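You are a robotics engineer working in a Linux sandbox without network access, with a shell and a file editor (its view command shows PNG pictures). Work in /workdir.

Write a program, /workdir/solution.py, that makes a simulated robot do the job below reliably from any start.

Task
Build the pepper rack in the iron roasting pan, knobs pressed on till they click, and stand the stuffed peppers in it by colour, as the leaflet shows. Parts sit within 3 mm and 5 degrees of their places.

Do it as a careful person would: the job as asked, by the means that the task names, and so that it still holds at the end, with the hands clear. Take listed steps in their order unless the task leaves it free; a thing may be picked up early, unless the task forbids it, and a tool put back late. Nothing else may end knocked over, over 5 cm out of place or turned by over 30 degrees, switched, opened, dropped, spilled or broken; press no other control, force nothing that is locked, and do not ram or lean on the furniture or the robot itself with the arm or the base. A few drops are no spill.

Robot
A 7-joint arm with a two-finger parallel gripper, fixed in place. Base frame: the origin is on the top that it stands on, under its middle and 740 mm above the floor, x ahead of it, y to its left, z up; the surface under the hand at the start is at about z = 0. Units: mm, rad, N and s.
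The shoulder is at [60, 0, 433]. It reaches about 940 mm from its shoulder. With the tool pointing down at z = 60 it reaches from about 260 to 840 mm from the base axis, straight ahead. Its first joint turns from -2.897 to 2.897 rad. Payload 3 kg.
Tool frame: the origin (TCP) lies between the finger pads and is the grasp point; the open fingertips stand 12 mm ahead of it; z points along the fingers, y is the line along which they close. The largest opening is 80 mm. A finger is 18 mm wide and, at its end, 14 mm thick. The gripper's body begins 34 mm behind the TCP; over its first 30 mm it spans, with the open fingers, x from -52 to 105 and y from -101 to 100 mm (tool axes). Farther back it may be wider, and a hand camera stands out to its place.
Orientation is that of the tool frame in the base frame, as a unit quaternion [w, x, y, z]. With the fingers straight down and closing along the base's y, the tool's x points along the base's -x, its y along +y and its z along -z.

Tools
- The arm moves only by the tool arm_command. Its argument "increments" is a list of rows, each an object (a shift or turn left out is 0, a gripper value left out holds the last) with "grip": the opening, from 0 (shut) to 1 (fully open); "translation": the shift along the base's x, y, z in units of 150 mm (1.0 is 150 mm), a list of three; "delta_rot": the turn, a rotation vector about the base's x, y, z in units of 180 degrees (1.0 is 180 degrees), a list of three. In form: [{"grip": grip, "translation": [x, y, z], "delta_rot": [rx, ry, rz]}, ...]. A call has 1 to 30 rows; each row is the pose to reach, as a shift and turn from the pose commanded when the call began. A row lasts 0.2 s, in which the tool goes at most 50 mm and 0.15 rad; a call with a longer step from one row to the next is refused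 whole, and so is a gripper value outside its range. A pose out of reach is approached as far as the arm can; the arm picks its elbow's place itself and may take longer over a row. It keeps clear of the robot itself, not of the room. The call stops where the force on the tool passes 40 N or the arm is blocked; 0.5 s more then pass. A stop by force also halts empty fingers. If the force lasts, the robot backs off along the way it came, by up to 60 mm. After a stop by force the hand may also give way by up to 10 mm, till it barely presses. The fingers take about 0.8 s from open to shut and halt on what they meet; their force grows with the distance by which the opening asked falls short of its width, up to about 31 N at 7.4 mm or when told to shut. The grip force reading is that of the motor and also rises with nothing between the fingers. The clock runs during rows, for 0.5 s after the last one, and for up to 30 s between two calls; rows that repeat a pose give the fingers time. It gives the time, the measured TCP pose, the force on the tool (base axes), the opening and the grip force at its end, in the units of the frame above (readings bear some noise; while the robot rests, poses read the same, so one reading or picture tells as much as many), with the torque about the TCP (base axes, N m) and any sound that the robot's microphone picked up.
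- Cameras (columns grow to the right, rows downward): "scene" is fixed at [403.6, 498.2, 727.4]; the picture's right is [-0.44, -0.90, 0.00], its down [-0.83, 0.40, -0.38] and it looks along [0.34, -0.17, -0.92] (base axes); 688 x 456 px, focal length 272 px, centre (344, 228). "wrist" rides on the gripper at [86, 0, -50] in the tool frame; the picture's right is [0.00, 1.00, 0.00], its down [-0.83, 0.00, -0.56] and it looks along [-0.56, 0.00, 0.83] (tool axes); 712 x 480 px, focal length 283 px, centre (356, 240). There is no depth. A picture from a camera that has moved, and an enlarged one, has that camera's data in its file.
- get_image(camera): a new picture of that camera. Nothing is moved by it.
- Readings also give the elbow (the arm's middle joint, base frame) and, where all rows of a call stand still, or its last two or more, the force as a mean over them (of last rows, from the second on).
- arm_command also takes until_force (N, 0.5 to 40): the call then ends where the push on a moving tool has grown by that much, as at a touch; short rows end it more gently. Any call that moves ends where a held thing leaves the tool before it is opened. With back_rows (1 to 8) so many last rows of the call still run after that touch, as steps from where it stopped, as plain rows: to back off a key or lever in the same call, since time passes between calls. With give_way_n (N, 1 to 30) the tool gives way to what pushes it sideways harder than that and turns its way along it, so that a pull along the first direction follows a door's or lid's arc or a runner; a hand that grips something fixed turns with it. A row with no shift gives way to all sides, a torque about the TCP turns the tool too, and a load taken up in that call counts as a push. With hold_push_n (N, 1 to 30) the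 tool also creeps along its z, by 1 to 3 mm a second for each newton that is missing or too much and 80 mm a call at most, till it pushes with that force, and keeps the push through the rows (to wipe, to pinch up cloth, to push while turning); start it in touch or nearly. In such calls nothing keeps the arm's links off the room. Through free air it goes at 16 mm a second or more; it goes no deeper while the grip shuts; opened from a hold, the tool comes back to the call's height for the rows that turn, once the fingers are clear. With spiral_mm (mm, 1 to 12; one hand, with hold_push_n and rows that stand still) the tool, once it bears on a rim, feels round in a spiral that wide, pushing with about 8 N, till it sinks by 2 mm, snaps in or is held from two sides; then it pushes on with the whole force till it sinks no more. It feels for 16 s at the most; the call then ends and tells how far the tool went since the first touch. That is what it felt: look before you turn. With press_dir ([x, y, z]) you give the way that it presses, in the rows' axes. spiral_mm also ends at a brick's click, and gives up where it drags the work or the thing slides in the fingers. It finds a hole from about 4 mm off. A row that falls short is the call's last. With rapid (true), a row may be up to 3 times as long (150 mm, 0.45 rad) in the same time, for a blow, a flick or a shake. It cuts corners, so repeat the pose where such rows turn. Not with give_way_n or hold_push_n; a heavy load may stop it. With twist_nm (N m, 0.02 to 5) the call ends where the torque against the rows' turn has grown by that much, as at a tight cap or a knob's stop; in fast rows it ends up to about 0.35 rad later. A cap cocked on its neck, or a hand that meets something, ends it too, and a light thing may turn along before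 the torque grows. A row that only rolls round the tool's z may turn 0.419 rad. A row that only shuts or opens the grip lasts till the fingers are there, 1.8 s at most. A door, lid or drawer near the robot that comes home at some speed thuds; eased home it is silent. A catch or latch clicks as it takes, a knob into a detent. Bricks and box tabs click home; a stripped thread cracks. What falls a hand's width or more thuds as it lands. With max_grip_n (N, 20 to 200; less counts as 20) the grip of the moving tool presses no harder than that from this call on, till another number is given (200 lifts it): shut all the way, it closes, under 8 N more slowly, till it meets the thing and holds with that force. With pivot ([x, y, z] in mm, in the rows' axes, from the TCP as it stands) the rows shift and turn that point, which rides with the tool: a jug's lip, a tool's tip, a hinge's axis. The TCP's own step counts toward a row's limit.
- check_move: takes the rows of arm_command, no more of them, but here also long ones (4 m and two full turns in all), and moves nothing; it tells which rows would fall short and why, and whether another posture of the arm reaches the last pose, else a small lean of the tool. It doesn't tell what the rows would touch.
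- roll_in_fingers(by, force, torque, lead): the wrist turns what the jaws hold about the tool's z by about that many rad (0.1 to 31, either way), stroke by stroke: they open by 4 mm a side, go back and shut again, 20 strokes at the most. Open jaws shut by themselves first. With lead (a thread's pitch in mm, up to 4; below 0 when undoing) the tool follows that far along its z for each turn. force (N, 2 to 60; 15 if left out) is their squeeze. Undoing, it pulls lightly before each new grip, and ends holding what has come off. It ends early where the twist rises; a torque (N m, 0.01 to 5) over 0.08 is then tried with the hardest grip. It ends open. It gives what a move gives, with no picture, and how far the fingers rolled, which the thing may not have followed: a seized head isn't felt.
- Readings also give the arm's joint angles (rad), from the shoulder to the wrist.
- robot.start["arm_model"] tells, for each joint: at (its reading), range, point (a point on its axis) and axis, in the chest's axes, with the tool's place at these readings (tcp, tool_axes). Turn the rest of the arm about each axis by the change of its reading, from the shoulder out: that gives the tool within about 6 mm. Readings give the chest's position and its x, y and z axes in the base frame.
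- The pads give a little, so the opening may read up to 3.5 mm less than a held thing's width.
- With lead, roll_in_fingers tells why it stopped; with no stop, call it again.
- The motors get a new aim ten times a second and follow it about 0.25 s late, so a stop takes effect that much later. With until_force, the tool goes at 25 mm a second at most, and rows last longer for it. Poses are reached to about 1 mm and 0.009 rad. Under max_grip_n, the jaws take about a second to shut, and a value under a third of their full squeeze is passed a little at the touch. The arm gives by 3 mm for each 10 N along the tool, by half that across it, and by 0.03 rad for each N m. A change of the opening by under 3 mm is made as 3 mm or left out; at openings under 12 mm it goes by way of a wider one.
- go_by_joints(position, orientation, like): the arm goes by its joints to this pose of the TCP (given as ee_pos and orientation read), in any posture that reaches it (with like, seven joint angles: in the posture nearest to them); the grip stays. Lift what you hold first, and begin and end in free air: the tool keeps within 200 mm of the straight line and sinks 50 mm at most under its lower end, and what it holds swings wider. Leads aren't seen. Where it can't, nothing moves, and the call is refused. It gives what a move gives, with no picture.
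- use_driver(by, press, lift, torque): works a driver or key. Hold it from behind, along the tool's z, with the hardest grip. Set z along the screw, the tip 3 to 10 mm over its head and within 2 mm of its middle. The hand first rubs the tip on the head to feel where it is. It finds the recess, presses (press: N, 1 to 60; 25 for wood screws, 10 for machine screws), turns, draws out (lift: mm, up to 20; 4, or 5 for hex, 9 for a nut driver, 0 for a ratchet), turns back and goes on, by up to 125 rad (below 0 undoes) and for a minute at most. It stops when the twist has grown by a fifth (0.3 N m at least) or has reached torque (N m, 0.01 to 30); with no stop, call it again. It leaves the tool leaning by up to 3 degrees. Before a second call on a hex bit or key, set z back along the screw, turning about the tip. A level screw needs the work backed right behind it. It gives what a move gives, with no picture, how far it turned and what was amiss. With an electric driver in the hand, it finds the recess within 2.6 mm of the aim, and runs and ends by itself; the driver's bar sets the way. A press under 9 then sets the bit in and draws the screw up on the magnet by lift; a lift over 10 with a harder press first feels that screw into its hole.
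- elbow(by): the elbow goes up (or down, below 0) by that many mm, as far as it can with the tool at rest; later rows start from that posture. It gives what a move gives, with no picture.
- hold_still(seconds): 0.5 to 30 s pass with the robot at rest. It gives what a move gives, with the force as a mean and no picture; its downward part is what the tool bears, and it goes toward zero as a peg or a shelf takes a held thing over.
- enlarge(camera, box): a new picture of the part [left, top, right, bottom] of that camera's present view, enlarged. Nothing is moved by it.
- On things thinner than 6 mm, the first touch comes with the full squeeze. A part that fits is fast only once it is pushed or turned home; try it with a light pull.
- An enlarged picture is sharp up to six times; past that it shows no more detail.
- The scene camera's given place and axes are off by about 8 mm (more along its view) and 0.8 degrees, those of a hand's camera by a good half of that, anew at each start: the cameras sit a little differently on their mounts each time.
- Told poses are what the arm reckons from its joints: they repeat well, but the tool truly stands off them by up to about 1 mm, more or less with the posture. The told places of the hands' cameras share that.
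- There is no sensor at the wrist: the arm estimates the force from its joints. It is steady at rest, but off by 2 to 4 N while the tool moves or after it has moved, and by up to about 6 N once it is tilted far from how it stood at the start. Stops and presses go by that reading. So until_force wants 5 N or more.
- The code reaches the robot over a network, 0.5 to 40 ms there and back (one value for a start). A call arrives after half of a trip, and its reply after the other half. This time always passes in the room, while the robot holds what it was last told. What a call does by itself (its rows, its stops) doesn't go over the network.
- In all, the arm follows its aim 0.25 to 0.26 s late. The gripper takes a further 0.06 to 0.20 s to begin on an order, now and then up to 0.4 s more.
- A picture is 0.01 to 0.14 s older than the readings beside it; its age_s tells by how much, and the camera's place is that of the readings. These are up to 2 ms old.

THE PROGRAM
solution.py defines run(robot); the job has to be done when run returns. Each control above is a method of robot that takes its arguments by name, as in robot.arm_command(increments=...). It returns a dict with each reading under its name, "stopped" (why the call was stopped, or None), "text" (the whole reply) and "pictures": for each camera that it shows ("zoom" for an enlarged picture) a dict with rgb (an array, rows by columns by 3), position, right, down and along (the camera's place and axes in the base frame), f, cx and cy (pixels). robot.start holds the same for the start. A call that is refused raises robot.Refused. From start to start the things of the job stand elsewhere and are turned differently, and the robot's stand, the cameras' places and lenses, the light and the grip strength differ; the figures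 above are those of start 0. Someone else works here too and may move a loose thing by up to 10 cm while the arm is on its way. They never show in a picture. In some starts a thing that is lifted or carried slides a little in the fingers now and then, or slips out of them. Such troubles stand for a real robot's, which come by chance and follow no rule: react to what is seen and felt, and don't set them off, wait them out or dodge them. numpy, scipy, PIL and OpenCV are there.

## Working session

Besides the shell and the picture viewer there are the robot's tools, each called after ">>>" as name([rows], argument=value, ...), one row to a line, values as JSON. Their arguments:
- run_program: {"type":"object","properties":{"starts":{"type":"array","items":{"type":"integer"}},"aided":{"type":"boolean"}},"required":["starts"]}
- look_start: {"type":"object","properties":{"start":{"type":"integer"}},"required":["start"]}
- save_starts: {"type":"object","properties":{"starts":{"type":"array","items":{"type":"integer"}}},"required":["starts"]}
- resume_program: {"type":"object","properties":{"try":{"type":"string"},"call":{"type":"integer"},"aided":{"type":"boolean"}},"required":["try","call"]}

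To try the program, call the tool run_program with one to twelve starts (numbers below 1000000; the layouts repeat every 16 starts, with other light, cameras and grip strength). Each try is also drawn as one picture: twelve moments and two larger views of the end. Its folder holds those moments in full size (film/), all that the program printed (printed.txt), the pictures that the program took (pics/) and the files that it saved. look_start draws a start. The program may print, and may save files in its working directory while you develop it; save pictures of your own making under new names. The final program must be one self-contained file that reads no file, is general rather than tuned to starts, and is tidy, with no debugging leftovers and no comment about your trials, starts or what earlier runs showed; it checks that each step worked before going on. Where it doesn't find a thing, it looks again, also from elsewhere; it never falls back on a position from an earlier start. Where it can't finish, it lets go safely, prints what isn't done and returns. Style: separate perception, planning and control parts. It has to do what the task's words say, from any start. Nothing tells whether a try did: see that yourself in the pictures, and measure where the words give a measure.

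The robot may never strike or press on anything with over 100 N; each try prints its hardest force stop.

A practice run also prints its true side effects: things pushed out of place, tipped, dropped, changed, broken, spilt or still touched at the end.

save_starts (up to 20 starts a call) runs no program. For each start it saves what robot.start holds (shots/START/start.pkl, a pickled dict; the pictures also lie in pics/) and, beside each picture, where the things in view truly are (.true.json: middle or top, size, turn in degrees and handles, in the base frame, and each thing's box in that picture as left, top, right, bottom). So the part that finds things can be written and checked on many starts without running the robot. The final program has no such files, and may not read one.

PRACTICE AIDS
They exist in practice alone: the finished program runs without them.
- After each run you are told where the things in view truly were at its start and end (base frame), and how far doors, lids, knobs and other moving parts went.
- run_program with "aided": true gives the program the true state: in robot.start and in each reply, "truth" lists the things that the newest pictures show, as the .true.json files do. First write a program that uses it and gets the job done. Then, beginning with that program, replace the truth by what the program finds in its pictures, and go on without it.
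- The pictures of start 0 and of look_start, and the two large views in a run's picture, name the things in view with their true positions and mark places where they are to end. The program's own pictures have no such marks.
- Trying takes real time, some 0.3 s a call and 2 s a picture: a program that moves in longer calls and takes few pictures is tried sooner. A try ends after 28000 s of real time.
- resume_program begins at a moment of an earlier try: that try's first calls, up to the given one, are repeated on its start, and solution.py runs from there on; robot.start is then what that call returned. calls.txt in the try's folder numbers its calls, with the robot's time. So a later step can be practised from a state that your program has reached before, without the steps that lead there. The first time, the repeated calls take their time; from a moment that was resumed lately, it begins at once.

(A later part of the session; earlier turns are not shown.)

```bash
cd /workdir; cat src/40_planning.py
```

```text
# ======================================================================================= planning

SHOULDER = np.array([60.0, 0.0])
CEILING = 260.0
ROW_SHIFT, ROW_TURN = 44.0, 0.135


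def polar(pose):
    """A tool pose, or a stack of them, as azimuth, radius, height, heading from the azimuth, lean and roll.
    The heading is counted within the last joint's range."""
    offset = pose[..., :2, 3] - SHOULDER
    azimuth = np.arctan2(offset[..., 1], offset[..., 0])
    heading, lean, roll = tool_angles(pose)
    return np.stack([azimuth, norm(offset, axis=-1), pose[..., 2, 3], wrap(heading - azimuth, np.pi / 4), lean, roll], -1)


def from_polar(values):
    azimuth, radius, height, heading, lean, roll = np.asarray(values, float).T
    position = np.stack([SHOULDER[0] + radius * np.cos(azimuth), SHOULDER[1] + radius * np.sin(azimuth), height], -1)
    return tool_pose(position, azimuth + heading, lean, roll)


def sweep(corners, density=1):
    """Tool poses, a row apart, along arcs about the shoulder through these polar corners."""
    poses = []
    for start, end in zip(corners, corners[1:]):
        fine = from_polar(np.linspace(start, end, 41))
        rows = np.r_[0, np.cumsum(np.maximum(norm(np.diff(fine[:, :3, 3], axis=0), axis=1) / ROW_SHIFT,
                                             norm(turn_between(fine[:-1], fine[1:]), axis=1) / ROW_TURN))]
        if rows[-1] > 1e-3:
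            stations = np.linspace(0, rows[-1], int(np.ceil(rows[-1] * density)) + 1)[1:]
            shares = np.interp(np.r_[stations, rows[-1]], rows, np.linspace(0, 1, 41))
            poses += list(from_polar(start + shares[:, None] * (end - start)))
    return np.array(poses) if poses else from_polar(corners[-1:])


class Kinematics:
    """The arm's chain of joints, from the model that comes with the start."""

    def __init__(self, start):
        model, chest = start["arm_model"], np.asarray(start["chest position"])
        self.zero = np.array(model["at"])
        self.low, self.high = np.array(model["range"]).T + [[0.02], [-0.02]]
        self.low[3] = 0.52
        self.points = np.array(model["point"]) + chest
        self.axes = np.array(model["axis"]) / norm(model["axis"], axis=1, keepdims=True)
        self.tool = frame(model["tcp"] + chest, Rotation.from_matrix(np.transpose(model["tool_axes"])).as_rotvec())

    def forward(self, angles):
        """The tool's poses, and points on the joints' axes with these axes, for a stack of postures."""
        carried = np.tile(np.eye(4), (len(angles), 1, 1))
        points, axes = [], []
        for point, axis, turns in zip(self.points, self.axes, (angles - self.zero).T):
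            points.append(carried[:, :3, :3] @ point + carried[:, :3, 3])
            axes.append(carried[:, :3, :3] @ axis)
            joint = np.tile(np.eye(4), (len(angles), 1, 1))
            joint[:, :3, :3] = Rotation.from_rotvec(turns[:, None] * axis).as_matrix()
            joint[:, :3, 3] = point - joint[:, :3, :3] @ point
            carried = carried @ joint
        return carried @ self.tool, np.stack(points, 1), np.stack(axes, 1)

    def solve(self, poses):
        """Postures with the elbow up for a stack of tool poses, and which of the poses they reach."""
        azimuth, _, _, heading, _, _ = polar(poses).T
        angles = np.tile([0, 0.4, 0, 2.2, 0, 0.5, 0], (len(poses), 1)).astype(float)
        angles[:, 0], angles[:, 6] = azimuth, -heading
        mobility = np.array([1, 1, 0.15, 1, 0.6, 1, 1])
        for _ in range(30):
            angles = np.clip(angles, self.low, self.high)
            tool, points, axes = self.forward(angles)
            error = np.c_[(poses - tool)[:, :3, 3] / 300, turn_between(tool, poses)]
            jacobian = np.concatenate([np.cross(axes, tool[:, None, :3, 3] - points) / 300, axes], 2) * mobility[:, None]
            jacobian[(angles <= self.low) | (angles >= self.high)] *= 0.3
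            gram = np.swapaxes(jacobian, 1, 2) @ jacobian + 3e-4 * np.eye(6)
            step = (jacobian @ np.linalg.solve(gram, error[..., None]))[..., 0] * mobility
            angles = angles + step / np.maximum(1, np.abs(step).max(1, keepdims=True) / 0.4)
        return np.clip(angles, self.low, self.high), (norm(error, axis=1) < 0.004) & (np.abs(angles[:, 2]) < 0.9)


def clearance(points, blocks, enough=20.0):
    """For each set in a stack of point sets, its least distance from the blocks, up to `enough`."""
    least = np.full(points.shape[:2], enough)
    for block in blocks:
        extent = np.abs(block.pose[:3, :3]) @ block.half + enough
        near = np.nonzero(points[..., 2] < block.pose[2, 3] + extent[2])
        candidates = points[near]
        inside = (np.abs(candidates[:, :2] - block.pose[:2, 3]) < extent[:2]).all(1)
        near = near[0][inside], near[1][inside]
        least[near] = np.minimum(least[near], block.distance(candidates[inside]))
    return least.min(1)


@dataclass
class Transfer:
    """One move of a part: where it goes, how it is held, and the tool's poses at both ends."""
    part: Thing
    spot: Spot
    grasp: Grasp
    pick: np.ndarray
    place: np.ndarray
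    cost: float


class Planner:
    """Chooses grasps, viewpoints and routes that are in reach and clear of everything known."""

    def __init__(self, start, world):
        self.kinematics, self.world = Kinematics(start), world
        self.hand = np.concatenate([block.surface(15) for block in HAND])
        self.failures = Counter()

    def room(self, poses, opening, obstacles, load=None):
        """The spare room of the hand and its load at each pose."""
        fingers = np.concatenate([Block(*span).surface(7) for span in finger_spans(opening)])
        hand = transform(poses, self.hand)
        room = np.min([clearance(transform(poses, fingers), obstacles, 21) - 1, clearance(hand, obstacles, 26) - 6,
                       (clearance(hand, STAND, 46) - 6) / 2], axis=0)
        if load is not None:
            room = np.minimum(room, clearance(transform(poses, load), obstacles))
        return room

    def strain(self, poses, obstacles):
        """A cost for the arm's posture at each pose; infinite out of reach, or with the forearm against something."""
        angles, reached = self.kinematics.solve(poses)
        _, points, _ = self.kinematics.forward(angles)
        forearm = points[:, 4, None] + np.linspace(0, 0.6, 5)[:, None] * (points[:, 3] - points[:, 4])[:, None]
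        reached &= clearance(forearm, [block for block in obstacles if block not in STAND[1:]], 70) > 66
        spare = np.minimum(angles - self.kinematics.low, self.kinematics.high - angles).min(1)
        return np.where(reached, 1.5 * np.maximum(0, 1 - spare / 0.2) + 0.5 * np.abs(angles[:, 2]), np.inf)

    def cost(self, poses, opening, obstacles, hover=0.0, load=None, least_room=0.0):
        """How awkward each pose is, with the way down to it from `hover` above."""
        _, _, _, heading, lean, roll = polar(poses).T
        cost = np.where((np.abs(lean) < 1.75) & (np.abs(roll) < 0.6), 0.35 * np.abs(heading) + 2 * np.abs(roll), np.inf)
        fine = np.isfinite(cost)
        if fine.any():
            room = self.room(poses[fine], opening, obstacles, load)
            cost[fine] += np.where(room > least_room, 2.5 * np.maximum(0, 1 - room / 9) ** 2, np.inf)
        for height in {0.0, hover}:
            fine = np.isfinite(cost)
            if fine.any():
                cost[fine] += self.strain(raised(poses[fine], height), obstacles)
        return cost

    def cheapest(self, part, tools, openings, least_room):
        """Of the tool poses offered for each grasp, the best with its cost; grasps with none are left out."""
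        best, obstacles = {}, self.world.obstacles(part)
        for opening in set(openings.values()):
            grasps = [grasp for grasp in tools if openings[grasp] == opening]
            costs = self.cost(np.concatenate([tools[grasp] for grasp in grasps]), opening, obstacles, part.kind.hover,
                              least_room=least_room).reshape(len(grasps), -1)
            best.update({grasp: (tools[grasp][cost.argmin()], cost.min())
                         for grasp, cost in zip(grasps, costs) if np.isfinite(cost.min())})
        return best

    def picks(self, part, pose, grasps):
        """How a part at `pose` can be taken. The fingertips may just touch what a fallen part lies on."""
        found = self.cheapest(part, {grasp: pose @ part.kind.turns @ grasp.tool for grasp in grasps},
                              {grasp: grasp.opening for grasp in grasps}, -1.3)
        return {grasp: (tool, cost + grasp.cost + 2 * self.failures[grasp]) for grasp, (tool, cost) in found.items()}

    def places(self, part, spot, grasps):
        return self.cheapest(part, {grasp: grasp.placings(spot.poses, grasp.tool) for grasp in grasps},
                             {grasp: grasp.release for grasp in grasps}, -1.3 * (tilt_of(spot.pose) > 1))

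    @staticmethod
    def ways(part, picks, spot, places, extra=0.0):
        """The transfers that join these picks and places, best first."""
        return sorted((Transfer(part, spot, grasp, pick, places[grasp][0], cost + places[grasp][1] + extra)
                       for grasp, (pick, cost) in picks.items() if grasp in places), key=lambda way: way.cost)

    def transfers(self, parts, seats):
        """The ways to get one of these like, standing parts on towards its seat, best first. Parts and seats are
        paired so that all can be served, and an awkward seat goes first. A part that can't be taken straight
        to its seat is set down at a station, where it can be taken another way."""
        if not parts:
            return
        grasps = parts[0].kind.grasps
        picks = [self.picks(part, part.pose, grasps) for part in parts]
        places = [self.places(parts[0], seat, grasps) for seat in seats]
        table = [[self.ways(part, pick, seat, place) for seat, place in zip(seats, places)] for part, pick in zip(parts, picks)]
        costs = np.array([[ways[0].cost if ways else 1000.0 for ways in row] for row in table])
        awkward = [min((grasp.cost + cost for grasp, (_, cost) in place.items()), default=np.inf) for place in places]
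        for row, column in sorted(zip(*linear_sum_assignment(costs)), key=lambda pair: -awkward[pair[1]]):
            yield from table[row][column]
            for part, pick in zip(parts, picks):
                for station in self.stations(part):
                    if not station.bears(part) and self.picks(part, station.pose, places[column]):
                        yield from self.ways(part, pick, station, self.places(part, station, pick))

    def rescues(self, part, seats):
        """The ways to stand a fallen part up, best first: at once, or after laying it on a better bed."""
        grasps = part.kind.fallen.grasps
        picks = self.picks(part, part.pose, grasps)
        spots = self.havens(part, seats)
        ways = [way for spot in spots for way in self.ways(part, picks, spot, self.places(part, spot, picks))]
        if not picks or min((way.cost for way in ways), default=np.inf) < 10:
            return sorted(ways, key=lambda way: way.cost)
        places = [self.places(part, spot, grasps) for spot in spots]
        usable = [grasp for grasp in grasps if any(grasp in place for place in places)]
        for bed in self.beds(part):
            again = self.picks(part, bed.pose, usable)
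            onward = [way.cost for spot, place in zip(spots, places) for way in self.ways(part, again, spot, place)]
            if onward:
                ways += self.ways(part, picks, bed, self.places(part, bed, picks), min(onward))
        return sorted(ways, key=lambda way: way.cost)

    def placings(self, hold, spot):
        """The tool poses that put a held part on a spot, best first."""
        poses = hold.grasp.placings(spot.poses, inverse(hold.pose))
        cost = self.cost(poses, hold.grasp.release, self.world.obstacles(), spot.kind.hover, least_room=-3.0)
        return [poses[index] for index in np.argsort(cost) if np.isfinite(cost[index])]

    def sidestep(self, pose, opening, load):
        """The nearest pose at this height from which a load can rise past the robot's platform, which overhangs."""
        poses = np.array([level(*shift) @ pose for shift in sorted(grid((0, 0), 28, 4), key=norm)])
        free = clearance(transform(poses, load), STAND) > 2
        if not free[0]:
            free &= self.room(poses, opening, self.world.obstacles(), load) > 1
            free[free] = np.isfinite(self.strain(poses[free], [])) if free.any() else []
        return poses[free.argmax()]

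    def vacant(self, part, spots):
        """Those of the spots where nothing else is in the part's way."""
        others = STAND + [block for thing in self.world.things(self.world.pan, part) for block in thing.blocks()]
        points = np.concatenate([block.surface(8) for block in part.kind.blocks])
        return [spot for spot in spots if clearance(transform(spot.pose, points)[None], others)[0] > 5]

    def board_spots(self, kind, stances):
        """Spots on the board, where the plate lay."""
        return [Spot(kind, self.world.board @ level(x, y) @ stance)
                for x, y in ((0, -20), (-40, 15), (40, 15)) for stance in stances]

    def stations(self, part):
        """Free spots where a part can stand for a while."""
        world, kind = self.world, part.kind
        spots = [spot for spot in world.homes if spot.kind is kind]
        if kind is KNOB:
            spots = self.board_spots(kind, [np.eye(4)])
        if kind is LEG:
            on_floor = [(-50, 0), (50, 0)] + [(0, yaw) for yaw in np.radians(range(0, 180, 30))]
            spots = world.steps[0] + [Spot(LEG, level(x, 0, PAN_FLOOR, yaw), world.pan) for x, yaw in on_floor] + spots
        return self.vacant(part, spots)

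    def havens(self, part, seats):
        """The spots where a fallen part can be stood up. A knob is pressed on only from a grasp of its own."""
        return list(dict.fromkeys(seats * (part.kind is not KNOB) + self.stations(part)))

    def beds(self, part):
        """Free spots where a part can be laid. A leg that lies on a slot or a holder has its pin in the open."""
        world, kind = self.world, part.kind
        if kind.fallen.lying is None:
            return []
        stances = [level(yaw=yaw) @ kind.fallen.lying for yaw in np.radians(range(0, 360, 30))]
        if kind.round:
            return self.vacant(part, self.board_spots(kind, stances))
        tops = [(level(x, 0, z), world.pan) for x, z in ((-PIN_X, PAN_TOP), (PIN_X, PAN_TOP), (0, PAN_FLOOR))]
        tops += [(raised(spot.pose, HOLDER_HEIGHT), None) for spot in world.homes if spot.kind is LEG]
        return self.vacant(part, [Spot(LEG, top @ stance, owner) for top, owner in tops for stance in stances])

    def viewpoints(self, target, distance, mount, opening, load=None, leans=(5, -10, -25, -40)):
        """Tool poses from which the hand camera looks at a point, with their costs."""
        headings, leans = np.meshgrid(np.radians(np.arange(0, 360, 15)), np.radians(leans))
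        poses = tool_pose((0, 0, 0), headings.ravel(), leans.ravel())
        poses[:, :3, 3] = target - transform(poses, transform(mount, [(0, -0.12 * distance, distance)]))[:, 0]
        cost = self.cost(poses, opening, self.world.obstacles(), load=load, least_room=15)
        return poses, np.where(poses[:, 2, 3] <= CEILING, cost, np.inf)

    def better_posture(self, pose, angles, opening, load=None):
        """The elbow drifts sideways in long moves. Gives the upright posture for this pose, if the arm is far
        from it and the hand has room to change over."""
        (upright,), (reached,) = self.kinematics.solve(pose[None])
        if reached and abs(angles[2]) - abs(upright[2]) > 0.3:
            poses, _, _ = self.kinematics.forward(np.linspace(angles, upright, 7))
            if self.room(poses, opening, self.world.obstacles(), load=load).min() > 12:
                return upright
        return None

    def routes(self, start, goal, opening, load=None, left_out=None):
        """Clear ways from one pose to another, as rows: straight on, or over things and by an easy radius."""
        obstacles = self.world.obstacles(left_out)
        needed = min(15.0, self.room(np.array([start, goal]), opening, obstacles, load=load).min()) - 1.5
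        first, last = polar(start), polar(goal)
        ways = [[first, last]]
        for rise in (0, 40, 90, 160):
            for radii in ((0, 2000), (300, 560), (340, 400)):
                upper = np.array([first, first, last, last])
                upper[:, 2] = min(max(first[2], last[2]) + rise, CEILING)
                upper[1:3, 1] = np.clip(upper[1:3, 1], *radii)
                ways += [[first, *upper, last], [first, *upper[1:3], last]]
        for corners in ways:
            poses = sweep(corners, density=2)
            if self.room(poses, opening, obstacles, load=load).min() >= needed \
                    and np.isfinite(self.strain(poses, obstacles)[1:]).all():
                yield sweep(corners)
```

```bash
cd /workdir; cat src/50_control.py
```

```text
# ======================================================================================== control

def straight(start, end, step):
    """Rows along a straight line."""
    shift, turn = end[:3, 3] - start[:3, 3], turn_between(start, end)
    count = max(1, int(np.ceil(max(norm(shift) / step, norm(turn) / ROW_TURN * ROW_SHIFT / step))))
    poses = np.array([frame(turn=turn * row / count) @ start for row in range(1, count + 1)])
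    poses[:, :3, 3] = start[:3, 3] + np.arange(1, count + 1)[:, None] / count * shift
    return poses


class Arm:
    """Moves the tool by absolute poses and keeps the latest readings."""

    def __init__(self, robot):
        self.robot, self.reading = robot, robot.start
        self.aim = self.pose
        self.sounds = []

    @property
    def pose(self):
        w, x, y, z = self.reading["orientation"]
        return frame(self.reading["ee_pos"], Rotation.from_quat([x, y, z, w]).as_rotvec())

    @property
    def opening(self):
        return self.reading["gripper_width"]

    def heard(self, word):
        return any(word in sound for sound in self.sounds)

    def rows(self, poses):
        shifts, turns = (poses[:, :3, 3] - self.aim[:3, 3]) / 150, turn_between(self.aim, poses) / np.pi
        for previous, turn in zip(turns, turns[1:]):
            if previous @ turn < -0.3:
                turn -= 2 * turn / norm(turn)
        return [{"translation": shift.tolist(), "delta_rot": turn.tolist()} for shift, turn in zip(shifts, turns)]

    def note(self, reply):
        """Take in a reply; gives the reason why the move ended early, if it did."""
        self.reading = reply
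        if reply.get("heard"):
            self.sounds.append(str(reply["heard"]))
        return reply["stopped"] or next((key for key in reply if key.startswith("out of reach")), None)

    def command(self, poses, opening=None, **options):
        """Run rows, in as many calls as they need; gives the reason why they ended early, if they did."""
        for batch in np.array_split(poses, (len(poses) + 21) // 22):
            rows = self.rows(batch)
            if opening is not None:
                rows[0]["grip"] = float(np.clip(opening / 80, 0, 1))
            ended = self.note(self.robot.arm_command(increments=rows, **options))
            if ended:
                self.aim = self.pose
                return ended
            self.aim = batch[-1]
        if norm(self.aim[:3, 3] - self.pose[:3, 3]) > 2.5:
            self.aim = self.pose
        return None

    def follow(self, poses, opening=None):
        ended = self.command(poses, opening)
        if ended:
            raise Setback(f"a move ended early: {ended[:90]}")

    def slide(self, goal, step=25.0):
        poses = straight(self.aim, goal, step)
        self.follow(np.concatenate([poses, poses[-1:]]))

    def touch(self, goal, force, step=4.0):
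        """Go slowly towards a pose till the push has grown by `force`; tells whether it did."""
        start = self.aim
        ended = self.command(straight(start, goal, step), until_force=force)
        if ended and "force" not in ended:
            raise Setback(f"a slow move ended early: {ended[:90]}")
        if ended:
            way = (goal - start)[:3, 3]
            self.aim = goal.copy()
            self.aim[:3, 3] = start[:3, 3] + way * ((self.pose - start)[:3, 3] @ way) / (way @ way)
        return bool(ended)

    def feel_in(self, force):
        """Bear down on what has been met, and feel round for the way in."""
        self.command(np.array([self.aim] * 3), hold_push_n=force, spiral_mm=5.0, press_dir=[0, 0, -1])
        self.aim = self.pose

    def align(self, goal):
        """Take out the small error with which poses are reached."""
        for _ in range(2):
            shift, turn = (goal - self.pose)[:3, 3], turn_between(self.pose, goal)
            if norm(shift[:2]) < 0.3 and norm(turn) < 0.004:
                return
            aim = frame(turn=turn) @ self.aim
            aim[:3, 3] = self.aim[:3, 3] + shift
            self.slide(aim, 10)

    def grip(self, opening, squeeze=200.0):
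        self.command(self.aim[None], opening, max_grip_n=squeeze)

    def can_follow(self, poses):
        some = np.unique(np.linspace(0, len(poses) - 1, 30).round().astype(int))
        return "fall short" not in self.robot.check_move(increments=self.rows(poses[some]))["text"]

    def take_posture(self, angles):
        """Swing the elbow round to another posture that holds the tool where it is."""
        x, y, z, w = Rotation.from_matrix(self.aim[:3, :3]).as_quat()
        try:
            reply = self.robot.go_by_joints(position=self.aim[:3, 3].tolist(), orientation=[w, x, y, z],
                                            like=angles.tolist())
        except self.robot.Refused:
            return
        if self.note(reply):
            self.aim = self.pose


class Mover:
    """Takes the hand, with what it holds, from place to place."""

    def __init__(self, arm, planner, world):
        self.arm, self.planner, self.world = arm, planner, world

    @property
    def load(self):
        return None if self.world.hold is None else self.world.hold.points()

    def mend_posture(self):
        arm = self.arm
        angles = self.planner.better_posture(arm.aim, np.array(arm.reading["joint angles"]), arm.opening, self.load)
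        if angles is not None:
            arm.take_posture(angles)

    def travel(self, goal, opening=None):
        """Go to a pose, in stretches between which the posture is mended; tells whether there was a way."""
        arm = self.arm
        for _ in range(6):
            self.mend_posture()
            for route in islice(self.planner.routes(arm.aim, goal, max(arm.opening, opening or 0), self.load), 8):
                swing = np.abs(polar(route)[:, 0] - polar(arm.aim)[0])
                stretch = route[swing < 0.9] if swing.max() > 1.3 else route
                if arm.can_follow(stretch):
                    break
            else:
                return False
            arm.follow(stretch, opening)
            if len(stretch) == len(route):
                self.mend_posture()
                return True
        return False

    def lift(self, height):
        """Draw the held part gently out of its holder, and take it up by this height."""
        arm = self.arm
        top = arm.aim[2, 3] + height
        arm.slide(raised(arm.aim, HOLDER_HEIGHT + 3), 8)
        aside = self.planner.sidestep(arm.aim, arm.opening, self.load)
        if not np.allclose(aside, arm.aim):
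            arm.slide(aside, 8)
        self.rise(top)

    def rise(self, height):
        """Go straight up to a height, and outwards as well where the robot's own body is in the way."""
        arm = self.arm
        for outward in (0, 8, 16, 30):
            goal = from_polar(polar(arm.aim) + (0, outward, max(0, height - arm.aim[2, 3]), 0, 0, 0))
            ended = arm.command(straight(arm.aim, goal, 12 if outward else 25))
            if not ended:
                return
            if not ended.startswith("out of reach"):
                break
        raise Setback(f"the hand could not rise: {ended[:90]}")


class Eyes:
    """Takes pictures with the hand camera."""

    def __init__(self, robot, arm):
        self.robot, self.arm = robot, arm
        picture = robot.start["pictures"]["wrist"]
        tool = frame(robot.start["ee_pos"],
                     Rotation.from_matrix(np.transpose(robot.start["arm_model"]["tool_axes"])).as_rotvec())
        self.told_mount = inverse(tool) @ camera_pose(picture)
        self.camera = Camera(self.told_mount)
        self.whole = View(picture, self.camera, tool)

    def look(self, points=None, screens=()):
        """A view, enlarged on these points where that helps, less the fingers and the screens."""
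        size = np.array(self.whole.mask.shape[::-1])
        zoom = 1.0
        if points is not None:
            self.whole.carrier = self.arm.pose
            pixels = np.clip(self.whole.project(points), 0, size)
            low, high = pixels.min(0) - 25, pixels.max(0) + 25
            zoom = min(3.0, (size / (high - low)).min())
        if zoom < 1.2:
            picture = self.robot.get_image(camera="wrist")["pictures"]["wrist"]
        else:
            half = size / zoom / 2
            middle = np.clip((low + high) / 2, half, size - half)
            picture = self.robot.enlarge(camera="wrist", box=np.r_[middle - half, middle + half].tolist())["pictures"]["zoom"]
        # The camera's axes are told more finely than the tool's.
        tool = camera_pose(picture) @ inverse(self.told_mount)
        tool[:3, 3] = self.arm.pose[:3, 3]
        fingers = [transform(tool, box_corners(*span)) for span in finger_spans(self.arm.opening)]
        return View(picture, self.camera, tool).without(fingers + list(screens))
```

```bash
cd /workdir; cat src/60_job.py
```

```text
# ======================================================================================== the job

SCANS = [(65, 20, -25, -70), (80, 42, 0, -45), (55, 10, -35, -80)]
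SIDES = [(0, -15), (75, -25), (-60, -25), (130, -25)]
EMPTY = 3.0


class Scout:
    """Takes the hand camera round, and keeps the world up to date with what it shows."""

    def __init__(self, eyes, mover, planner, world):
        self.eyes, self.mover, self.planner, self.world = eyes, mover, planner, world
        self.arm = mover.arm
        self.searches = 0

    def look(self, thing=None):
        """A view from where the hand is, enlarged on a thing."""
        hold = self.world.hold
        carried = [] if hold is None else [transform(self.arm.pose @ hold.pose, piece) for piece in hold.part.kind.pieces]
        return self.eyes.look(None if thing is None else np.concatenate(thing.pieces()), carried)

    def views_of(self, target, sides, distance=240.0, thing=None):
        """Views of a point. Each side is a wished heading, from the way that the arm points, and lean (degrees)."""
        views = []
        poses, cost = self.planner.viewpoints(target, distance, self.eyes.camera.mount, self.arm.opening, self.mover.load)
        _, _, _, headings, leans, _ = np.degrees(polar(poses).T)
        for heading, lean in sides:
            wished = cost + np.abs(headings - heading) / 30 + np.abs(leans - lean) / 20
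            for index in np.argsort(wished)[:4]:
                if np.isfinite(wished[index]) and self.mover.travel(poses[index]):
                    views.append(self.look(thing))
                    cost[index] = np.inf
                    break
        return views

    def scan(self, azimuths):
        """Views of the whole table, from high up and close to the robot."""
        start = polar(self.arm.aim)
        azimuths = np.radians(azimuths) * (1 if start[0] > 0 else -1)
        stops = [(azimuth, 340, CEILING, 0, 0, 0) for azimuth in azimuths]
        stops += [(azimuth, 320, CEILING, 0, np.radians(-25), 0) for azimuth in azimuths[::-1]]
        corners, views = [start, np.r_[start[:2], CEILING, start[3:]], np.r_[start[0], 340, CEILING, start[3:]]], []
        for stop in np.array(stops):
            self.arm.follow(sweep(corners + [stop]))
            views.append(self.look())
            corners = [stop]
        return views

    def single(self, kind, views, centre, radius, mount_freedom=FIXED):
        """Find the one large thing of its kind. The fit may correct the camera's mount."""
        for thing, result in find(kind, views, self.world, centre, radius, mount_freedom=mount_freedom):
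            self.eyes.camera.mount = self.eyes.camera.mount @ result.mount_error
            return thing
        raise Setback(f"the {kind.name} was not found")

    def calibrate(self, plate, far_views):
        """Work out how the camera sits from near and far views of the plate's holes; gives the near ones."""
        views = self.views_of(plate.middle, [(-70, -25), (-20, 5), (20, -40), (70, -10), (120, -25)], 225.0)
        result, _ = locate(plate, views + far_views, self.world, 9, MOUNT_ERROR)
        if len(views) < 3 or result.support < 0.85:
            raise Setback("the hand camera could not be calibrated on the plate")
        self.eyes.camera.mount = self.eyes.camera.mount @ result.mount_error
        plate.pose = result.pose
        return views

    def survey(self, azimuths):
        """Find all the things of the job afresh."""
        world = self.world
        world.forget()
        self.eyes.camera.mount = self.eyes.told_mount
        views = self.scan(azimuths)
        world.set_pan(self.single(PAN, views, (250, 0), 620, MOUNT_ERROR))
        plate = self.single(PLATE, views, world.pan.middle, 520, MOUNT_ERROR)
        world.leaflet = self.single(LEAFLET, views, world.pan.middle, 340)
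        world.add(plate)
        near_views = self.calibrate(plate, views)
        legs = self.gather(LEG, plate.middle, 260, near_views)
        world.set_board(plate, legs[0])
        self.gather(KNOB, plate.middle, 260, near_views)
        self.find_pan_again()
        peppers = find(PEPPER, views, world, world.pan.middle, 520, len(ALL_HOLES))
        if not peppers:
            raise Setback("the peppers were not found")
        self.gather(PEPPER, np.median([pepper.middle for pepper, _ in peppers], axis=0), 200)

    def gather(self, kind, centre, radius, views=()):
        """Find the standing parts of a kind round a place, from more and more sides. The missing ones are lost."""
        world, centre = self.world, np.r_[centre[:2], 30]
        steps = [step for step in world.steps if step[0].kind is kind]
        for side in SIDES:
            missing = sum(map(len, steps)) - len(world.supply(kind))
            if missing:
                views = views or self.views_of(centre, [side], 260.0)
                for part, _ in find(kind, views, world, centre, radius, missing):
                    world.add(part)
                views = ()
        if not world.supply(kind):
            raise Setback(f"no {kind.name} was found")
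        for step in steps:
            for seat in step[len(world.supply(kind, step[0].colour)):]:
                world.lose(Thing(kind, level(*world.supply(kind)[0].pose[:3, 3]), seat.colour))
        return world.supply(kind)

    def confirm(self, thing, views, slack=4.0):
        """Tells whether the views show a thing where it is believed to be, and sharpens that belief."""
        pose = recognise(thing, views, self.world, slack) if views else None
        if pose is not None:
            self.world.move(thing, pose)
        return pose is not None

    def find_pan_again(self):
        world, pan = self.world, self.world.pan
        for side in SIDES:
            views = self.views_of(pan.middle, [side], 270.0)
            if self.confirm(pan, views, 10):
                return
            for moved, _ in find(PAN, views, World(), pan.middle, 130) if views else []:
                world.move(pan, min(moved.pose @ PAN.turns, key=lambda pose: norm(turn_between(pose, pan.pose))))
                if self.confirm(pan, views):
                    return
        raise Setback("the pan was not found again")

    def find_lost(self):
        """Search for each lost part round the place where it was, and then all over the table."""
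        world, searched = self.world, []
        while part := next((part for part in world.lost if part not in searched), None):
            searched.append(part)
            self.searches += 1
            centre = np.r_[part.middle[:2], 30]
            sides = np.add(SIDES[:3], (25 * (self.searches % 3), 0))
            views = self.views_of(centre, sides, 250.0)
            found = self.pick_out(part, views, centre, 140, 100)
            if self.check_neighbours(centre, views) and not found:
                found = self.pick_out(part, views, centre, 140, 100)
            if not found and not self.pick_out(part, self.scan(SCANS[self.searches % 3]), centre, 520, 45):
                print(f"A {part.name} was not found.")

    def pick_out(self, part, views, centre, radius, ceiling):
        """Look closely at the likeliest places of a lost part in these views; tells whether it was at one."""
        def standing():
            found = find(part.kind, views, self.world, centre, radius, 2)
            return [thing.pose for thing, _ in found if thing.colour == part.colour]

        def fallen():
            return find_fallen(part, views, self.world, centre, radius, ceiling)[:3]

        for pose in (pose for finder in (standing, fallen) if views for pose in finder()):
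            guess = Thing(part.kind, pose, part.colour)
            if self.examine(guess):
                self.world.regain(part, guess.pose)
                return True
        return False

    def examine(self, part):
        """Tells whether close views from three sides show a part about where it is guessed to be, and fits it."""
        views = self.views_of(part.middle, SIDES[:3], 210.0, part)
        if len(views) < 2:
            return False
        if part.kind is PEPPER and part.upright and self.confirm(part, views):
            return True
        result, clearness = refit(part, views, self.world, 5.0)
        part.pose = result.pose
        apart = all(norm(part.middle - other.middle) > 12 for other in self.world.things() if other.kind is part.kind)
        return apart and result.support > 0.6 and result.doubt < 1 and clearness > 0.2

    def check_up(self, part):
        """See how a part that has just been let go has settled."""
        guess = copy.copy(part)
        self.world.lose(part)
        if self.examine(guess):
            self.world.regain(part, guess.pose)
        else:
            self.find_lost()

    def check_neighbours(self, centre, views):
        """Loose parts that should show in these views and don't are lost too; tells whether any are."""
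        world = self.world
        gone = [part for part in world.loose if norm(part.middle - centre) < 160 and not self.confirm(part, views)
                and any(view.without(world.screens(part), part.middle[2]).shows(part.middle) for view in views)]
        for part in gone:
            world.lose(part)
        return bool(gone)

    def measure_hold(self):
        """See how the part lies in the fingers now."""
        hold = self.world.hold
        view = self.eyes.look(transform(self.arm.pose @ hold.pose, np.concatenate(hold.part.kind.pieces)))
        result = fit_in_hand(hold, view)
        if result.support > 0.5 and norm((result.pose - view.carrier @ hold.taken)[:3, 3]) < 14:
            hold.pose = inverse(view.carrier) @ result.pose


class Job:
    """The leaflet's steps, each checked and, after a setback, tried again."""

    PATIENCE = 14

    def __init__(self, robot):
        self.world = World()
        self.arm = Arm(robot)
        self.planner = Planner(robot.start, self.world)
        self.mover = Mover(self.arm, self.planner, self.world)
        self.scout = Scout(Eyes(robot, self.arm), self.mover, self.planner, self.world)

    def run(self):
        world = self.world
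        self.prepare()
        attempts, most_built, troubled = 0, 0, bool(world.lost)
        while attempts < self.PATIENCE:
            attempts += 1
            try:
                if troubled:
                    self.recover()
                troubled = False
                if not world.open_seats():
                    return self.review([seat for seat in world.built if seat.kind.round])
                self.advance(world.open_seats())
            except Setback as setback:
                troubled = True
                print(f"Setback: {setback}.")
            if len(world.built) > most_built:
                attempts, most_built = 0, len(world.built)
        raise Setback("too many attempts brought no progress")

    def prepare(self):
        for azimuths in SCANS:
            try:
                return self.scout.survey(azimuths)
            except Setback as setback:
                print(f"Setback: {setback}.")
        raise Setback("not all of the things were found")

    def advance(self, seats):
        """Bring one part to one of these seats, or a stage nearer to it. Fallen parts come first."""
        planner, kind = self.planner, seats[0].kind
        parts = self.world.supply(kind, seats[0].colour)
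        if not parts:
            raise Setback(f"there is no {seats[0].colour or 'other'} {kind.name}")
        for part, seat in ((part, seat) for part in parts for seat in seats if kind is KNOB and seat.bears(part, 20)):
            return self.press_again(part, seat)
        rescues = (way for part in parts if not part.upright for way in planner.rescues(part, seats)[:12])
        transfers = islice(planner.transfers([part for part in parts if part.upright], seats), 20)
        transfer = next(filter(self.approach, chain(rescues, transfers)), None)
        if transfer is None:
            raise Setback(f"no way was found to move a {parts[0].name}")
        self.take(transfer)
        self.mover.lift(kind.hover)
        self.deliver(transfer.spot, seats)

    def press_again(self, knob, seat):
        """Press on a knob that is on its pin already, and may be fast there."""
        transfer = next(filter(self.approach, islice(self.planner.transfers([knob], [seat]), 4)), None)
        if transfer is None:
            raise Setback("no way was found to press the knob on")
        self.take(transfer)
        self.arm.sounds.clear()
        self.arm.touch(raised(self.arm.aim, -25), KNOB.push, 3)
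        self.press()
        self.let_go(seat, True)

    def approach(self, transfer):
        """Go to above a part, and tell whether the whole of its transfer can be made from there."""
        part, grasp = transfer.part, transfer.grasp
        above, over = raised(transfer.pick, part.kind.hover), raised(transfer.place, part.kind.hover)
        load = Hold(part, grasp, inverse(transfer.pick) @ part.pose).points()
        onward = next(self.planner.routes(above, over, grasp.width, load, part), None)
        return (onward is not None and self.mover.travel(above, grasp.opening)
                and self.arm.can_follow(np.concatenate([straight(above, transfer.pick, 6), straight(transfer.pick, above, 6)]))
                and self.arm.can_follow(np.concatenate([onward, straight(over, transfer.place, 20)])))

    def take(self, transfer):
        """From above a part, look at it once more, go down and grip it."""
        arm, world, part, grasp = self.arm, self.world, transfer.part, transfer.grasp
        part.pose = transfer.pick @ inverse(grasp.tool)
        if not self.scout.confirm(part, [self.scout.look(part)]):
            self.planner.failures[grasp] += 1
            world.lose(part)
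            raise Setback(f"the {part.name} is not where it was")
        pick = part.pose @ grasp.tool
        arm.slide(raised(pick, 28))
        arm.align(raised(pick, 28))
        if arm.touch(raised(arm.aim, -28), 8.0):
            arm.slide(raised(arm.aim, 0.5))
        reached = (arm.pose - pick)[2, 3] < 4
        if reached:
            arm.grip(0, part.kind.squeeze)
        if not reached or abs(arm.opening - grasp.width) > 3:
            arm.grip(grasp.opening)
            self.planner.failures[grasp] += 1
            world.lose(part)
            raise Setback(f"the fingers did not get hold of the {part.name}")
        world.loose.remove(part)
        world.hold = Hold(part, grasp, inverse(arm.pose) @ part.pose)

    def deliver(self, wished, seats):
        """Put the held part on the wished spot, else on one of the seats, else where it can be taken afresh."""
        planner, part, grasp = self.planner, self.world.hold.part, self.world.hold.grasp
        if part.kind is KNOB and grasp not in KNOB.grasps:
            seats = []
        misfits = 0
        for spot in dict.fromkeys([wished] * bool(wished) + seats + planner.stations(part) + planner.beds(part)):
            while (misfits < 2 or spot not in seats) and self.hover_over(spot):
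                if self.lower_onto(spot, spot in seats, misfits):
                    return self.let_go(spot, spot in seats)
                misfits += 1
                print(f"Setback: the {part.name} did not go home.")
        raise Setback(f"the {part.name} could not be put down")

    def placing(self, spot):
        """The tool pose nearest to the present one that puts the held part on a spot."""
        hold = self.world.hold
        poses = hold.grasp.placings(spot.poses, inverse(hold.pose))
        return min(poses, key=lambda pose: norm(turn_between(pose, self.arm.aim)))

    def hover_over(self, spot):
        """Bring the held part over a spot, and see to it that both are where they are believed to be."""
        world, scout = self.world, self.scout
        for leeway in (1, 1.5, 2, 3):
            places = self.planner.placings(world.hold, spot)[:3]
            if not any(self.mover.travel(raised(place, spot.kind.hover)) for place in places):
                return False
            planned = self.placing(spot)
            self.check_hold()
            scout.measure_hold()
            if spot.owner is world.pan and not scout.confirm(world.pan, [scout.look(world.pan)]):
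                back = self.arm.aim
                scout.find_pan_again()
                if not self.mover.travel(back):
                    continue
            place = self.placing(spot)
            if norm((place - planned)[:3, 3]) < 4 * leeway and norm(turn_between(planned, place)) < 0.05 * leeway:
                return True
        return False

    def lower_onto(self, spot, is_seat, misfits):
        """Lower the held part; tells whether it went home. If not, it is raised again. After some misfits,
        it is left on whatever it meets."""
        arm, kind, lifted = self.arm, spot.kind, self.world.hold.grasp.lift > 0
        place = self.placing(spot)
        near = raised(place, kind.lead)
        arm.slide(near)
        arm.align(near)
        arm.sounds.clear()
        touched = arm.touch(raised(arm.aim, -kind.lead - (0 if lifted else 10 + 5 * misfits)), kind.push, 3)
        feel = misfits > 0 and is_seat and kind in (LEG, KNOB)
        if touched and feel and (arm.pose - place)[2, 3] > kind.home_gap:
            arm.feel_in(kind.push)
        home = misfits > 2 or (touched or lifted) and (arm.pose - place)[2, 3] < kind.home_gap
        if kind is KNOB and is_seat:
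            home = touched and (home or feel) and self.press()
        self.check_hold()
        if not home:
            self.mover.rise(place[2, 3] + kind.hover)
        return home

    def press(self):
        """Press the held knob down, harder and harder; tells whether it clicked."""
        arm = self.arm
        for force in (22, 32):
            if not arm.heard("snap"):
                arm.touch(raised(arm.aim, -10), force, 1)
        return arm.heard("snap")

    def let_go(self, spot, is_seat):
        """Open the fingers, rise, and look whether the part has stayed as it should."""
        arm, world, scout = self.arm, self.world, self.scout
        part, grasp = world.hold.part, world.hold.grasp
        arm.grip(grasp.release)
        part.pose, world.hold = spot.pose, None
        seated = is_seat and part.kind.round and grasp.slant is None
        if seated:
            world.built[spot] = part
        else:
            world.loose.append(part)
        top = arm.aim[2, 3] + part.kind.hover
        arm.slide(raised(arm.aim, 20), 10)
        self.mover.rise(top)
        if not seated:
            scout.check_up(part)
        elif not self.stands_right(spot, [scout.look(world.pan)]):
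            self.review([spot])

    def stands_right(self, seat, views):
        part = self.world.built[seat]
        self.scout.confirm(self.world.pan, views)
        pose = recognise(part, views, self.world) if views else None
        return pose is not None and norm((pose - seat.pose)[:2, 3]) < 3.5

    def review(self, seats):
        """Look at built parts from other sides; those that no view shows in their seats are lost."""
        for side in SIDES[:3]:
            if seats:
                views = self.scout.views_of(np.mean([seat.pose[:3, 3] for seat in seats], axis=0) + (0, 0, 30), [side],
                                            thing=self.world.pan)
                seats = [seat for seat in seats if not self.stands_right(seat, views)]
        for seat in seats:
            self.world.lose(self.world.built[seat])
        if seats:
            raise Setback(f"a {seats[0].kind.name} does not stand in its place")

    def check_hold(self):
        hold = self.world.hold
        if hold is not None and self.arm.opening < EMPTY:
            raise Setback(f"the {hold.part.name} slipped out of the fingers")

    def recover(self):
        """After a setback: get clear, put down the part if it is still held, and search for what is lost."""
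        arm, world, hold = self.arm, self.world, self.world.hold
        if hold is not None:
            arm.grip(0, hold.part.kind.squeeze)
            if arm.opening < EMPTY:
                hold.part.pose, world.hold = arm.pose @ hold.pose, None
                world.lose(hold.part)
        self.mover.rise(max(arm.aim[2, 3], 150))
        self.scout.find_pan_again()
        if world.hold is not None:
            self.deliver(None, world.open_seats())
        self.scout.find_lost()

    def give_up(self):
        """Set down what is held, take the hand clear and tell what is left."""
        arm, world = self.arm, self.world
        try:
            if world.hold is not None:
                arm.touch(raised(arm.aim, -arm.aim[2, 3]), 6.0)
                arm.grip(world.hold.grasp.release)
            self.mover.rise(max(arm.aim[2, 3], 180))
        except Setback as setback:
            print(f"The hand is not clear: {setback}.")
        for step, (kind, colour, seats) in zip(world.steps or [[]] * len(STEPS), STEPS):
            left = len(seats) - sum(seat in world.built for seat in step)
            if left:
                print(f"Not done: {left} x {Thing(kind, None, colour).name}.")


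def run(robot):
    job = Job(robot)
    try:
        job.run()
        print("The rack is built and the peppers stand in it.")
    except (Setback, robot.Refused) as reason:
        print(f"Giving up: {reason}.")
        job.give_up()
```

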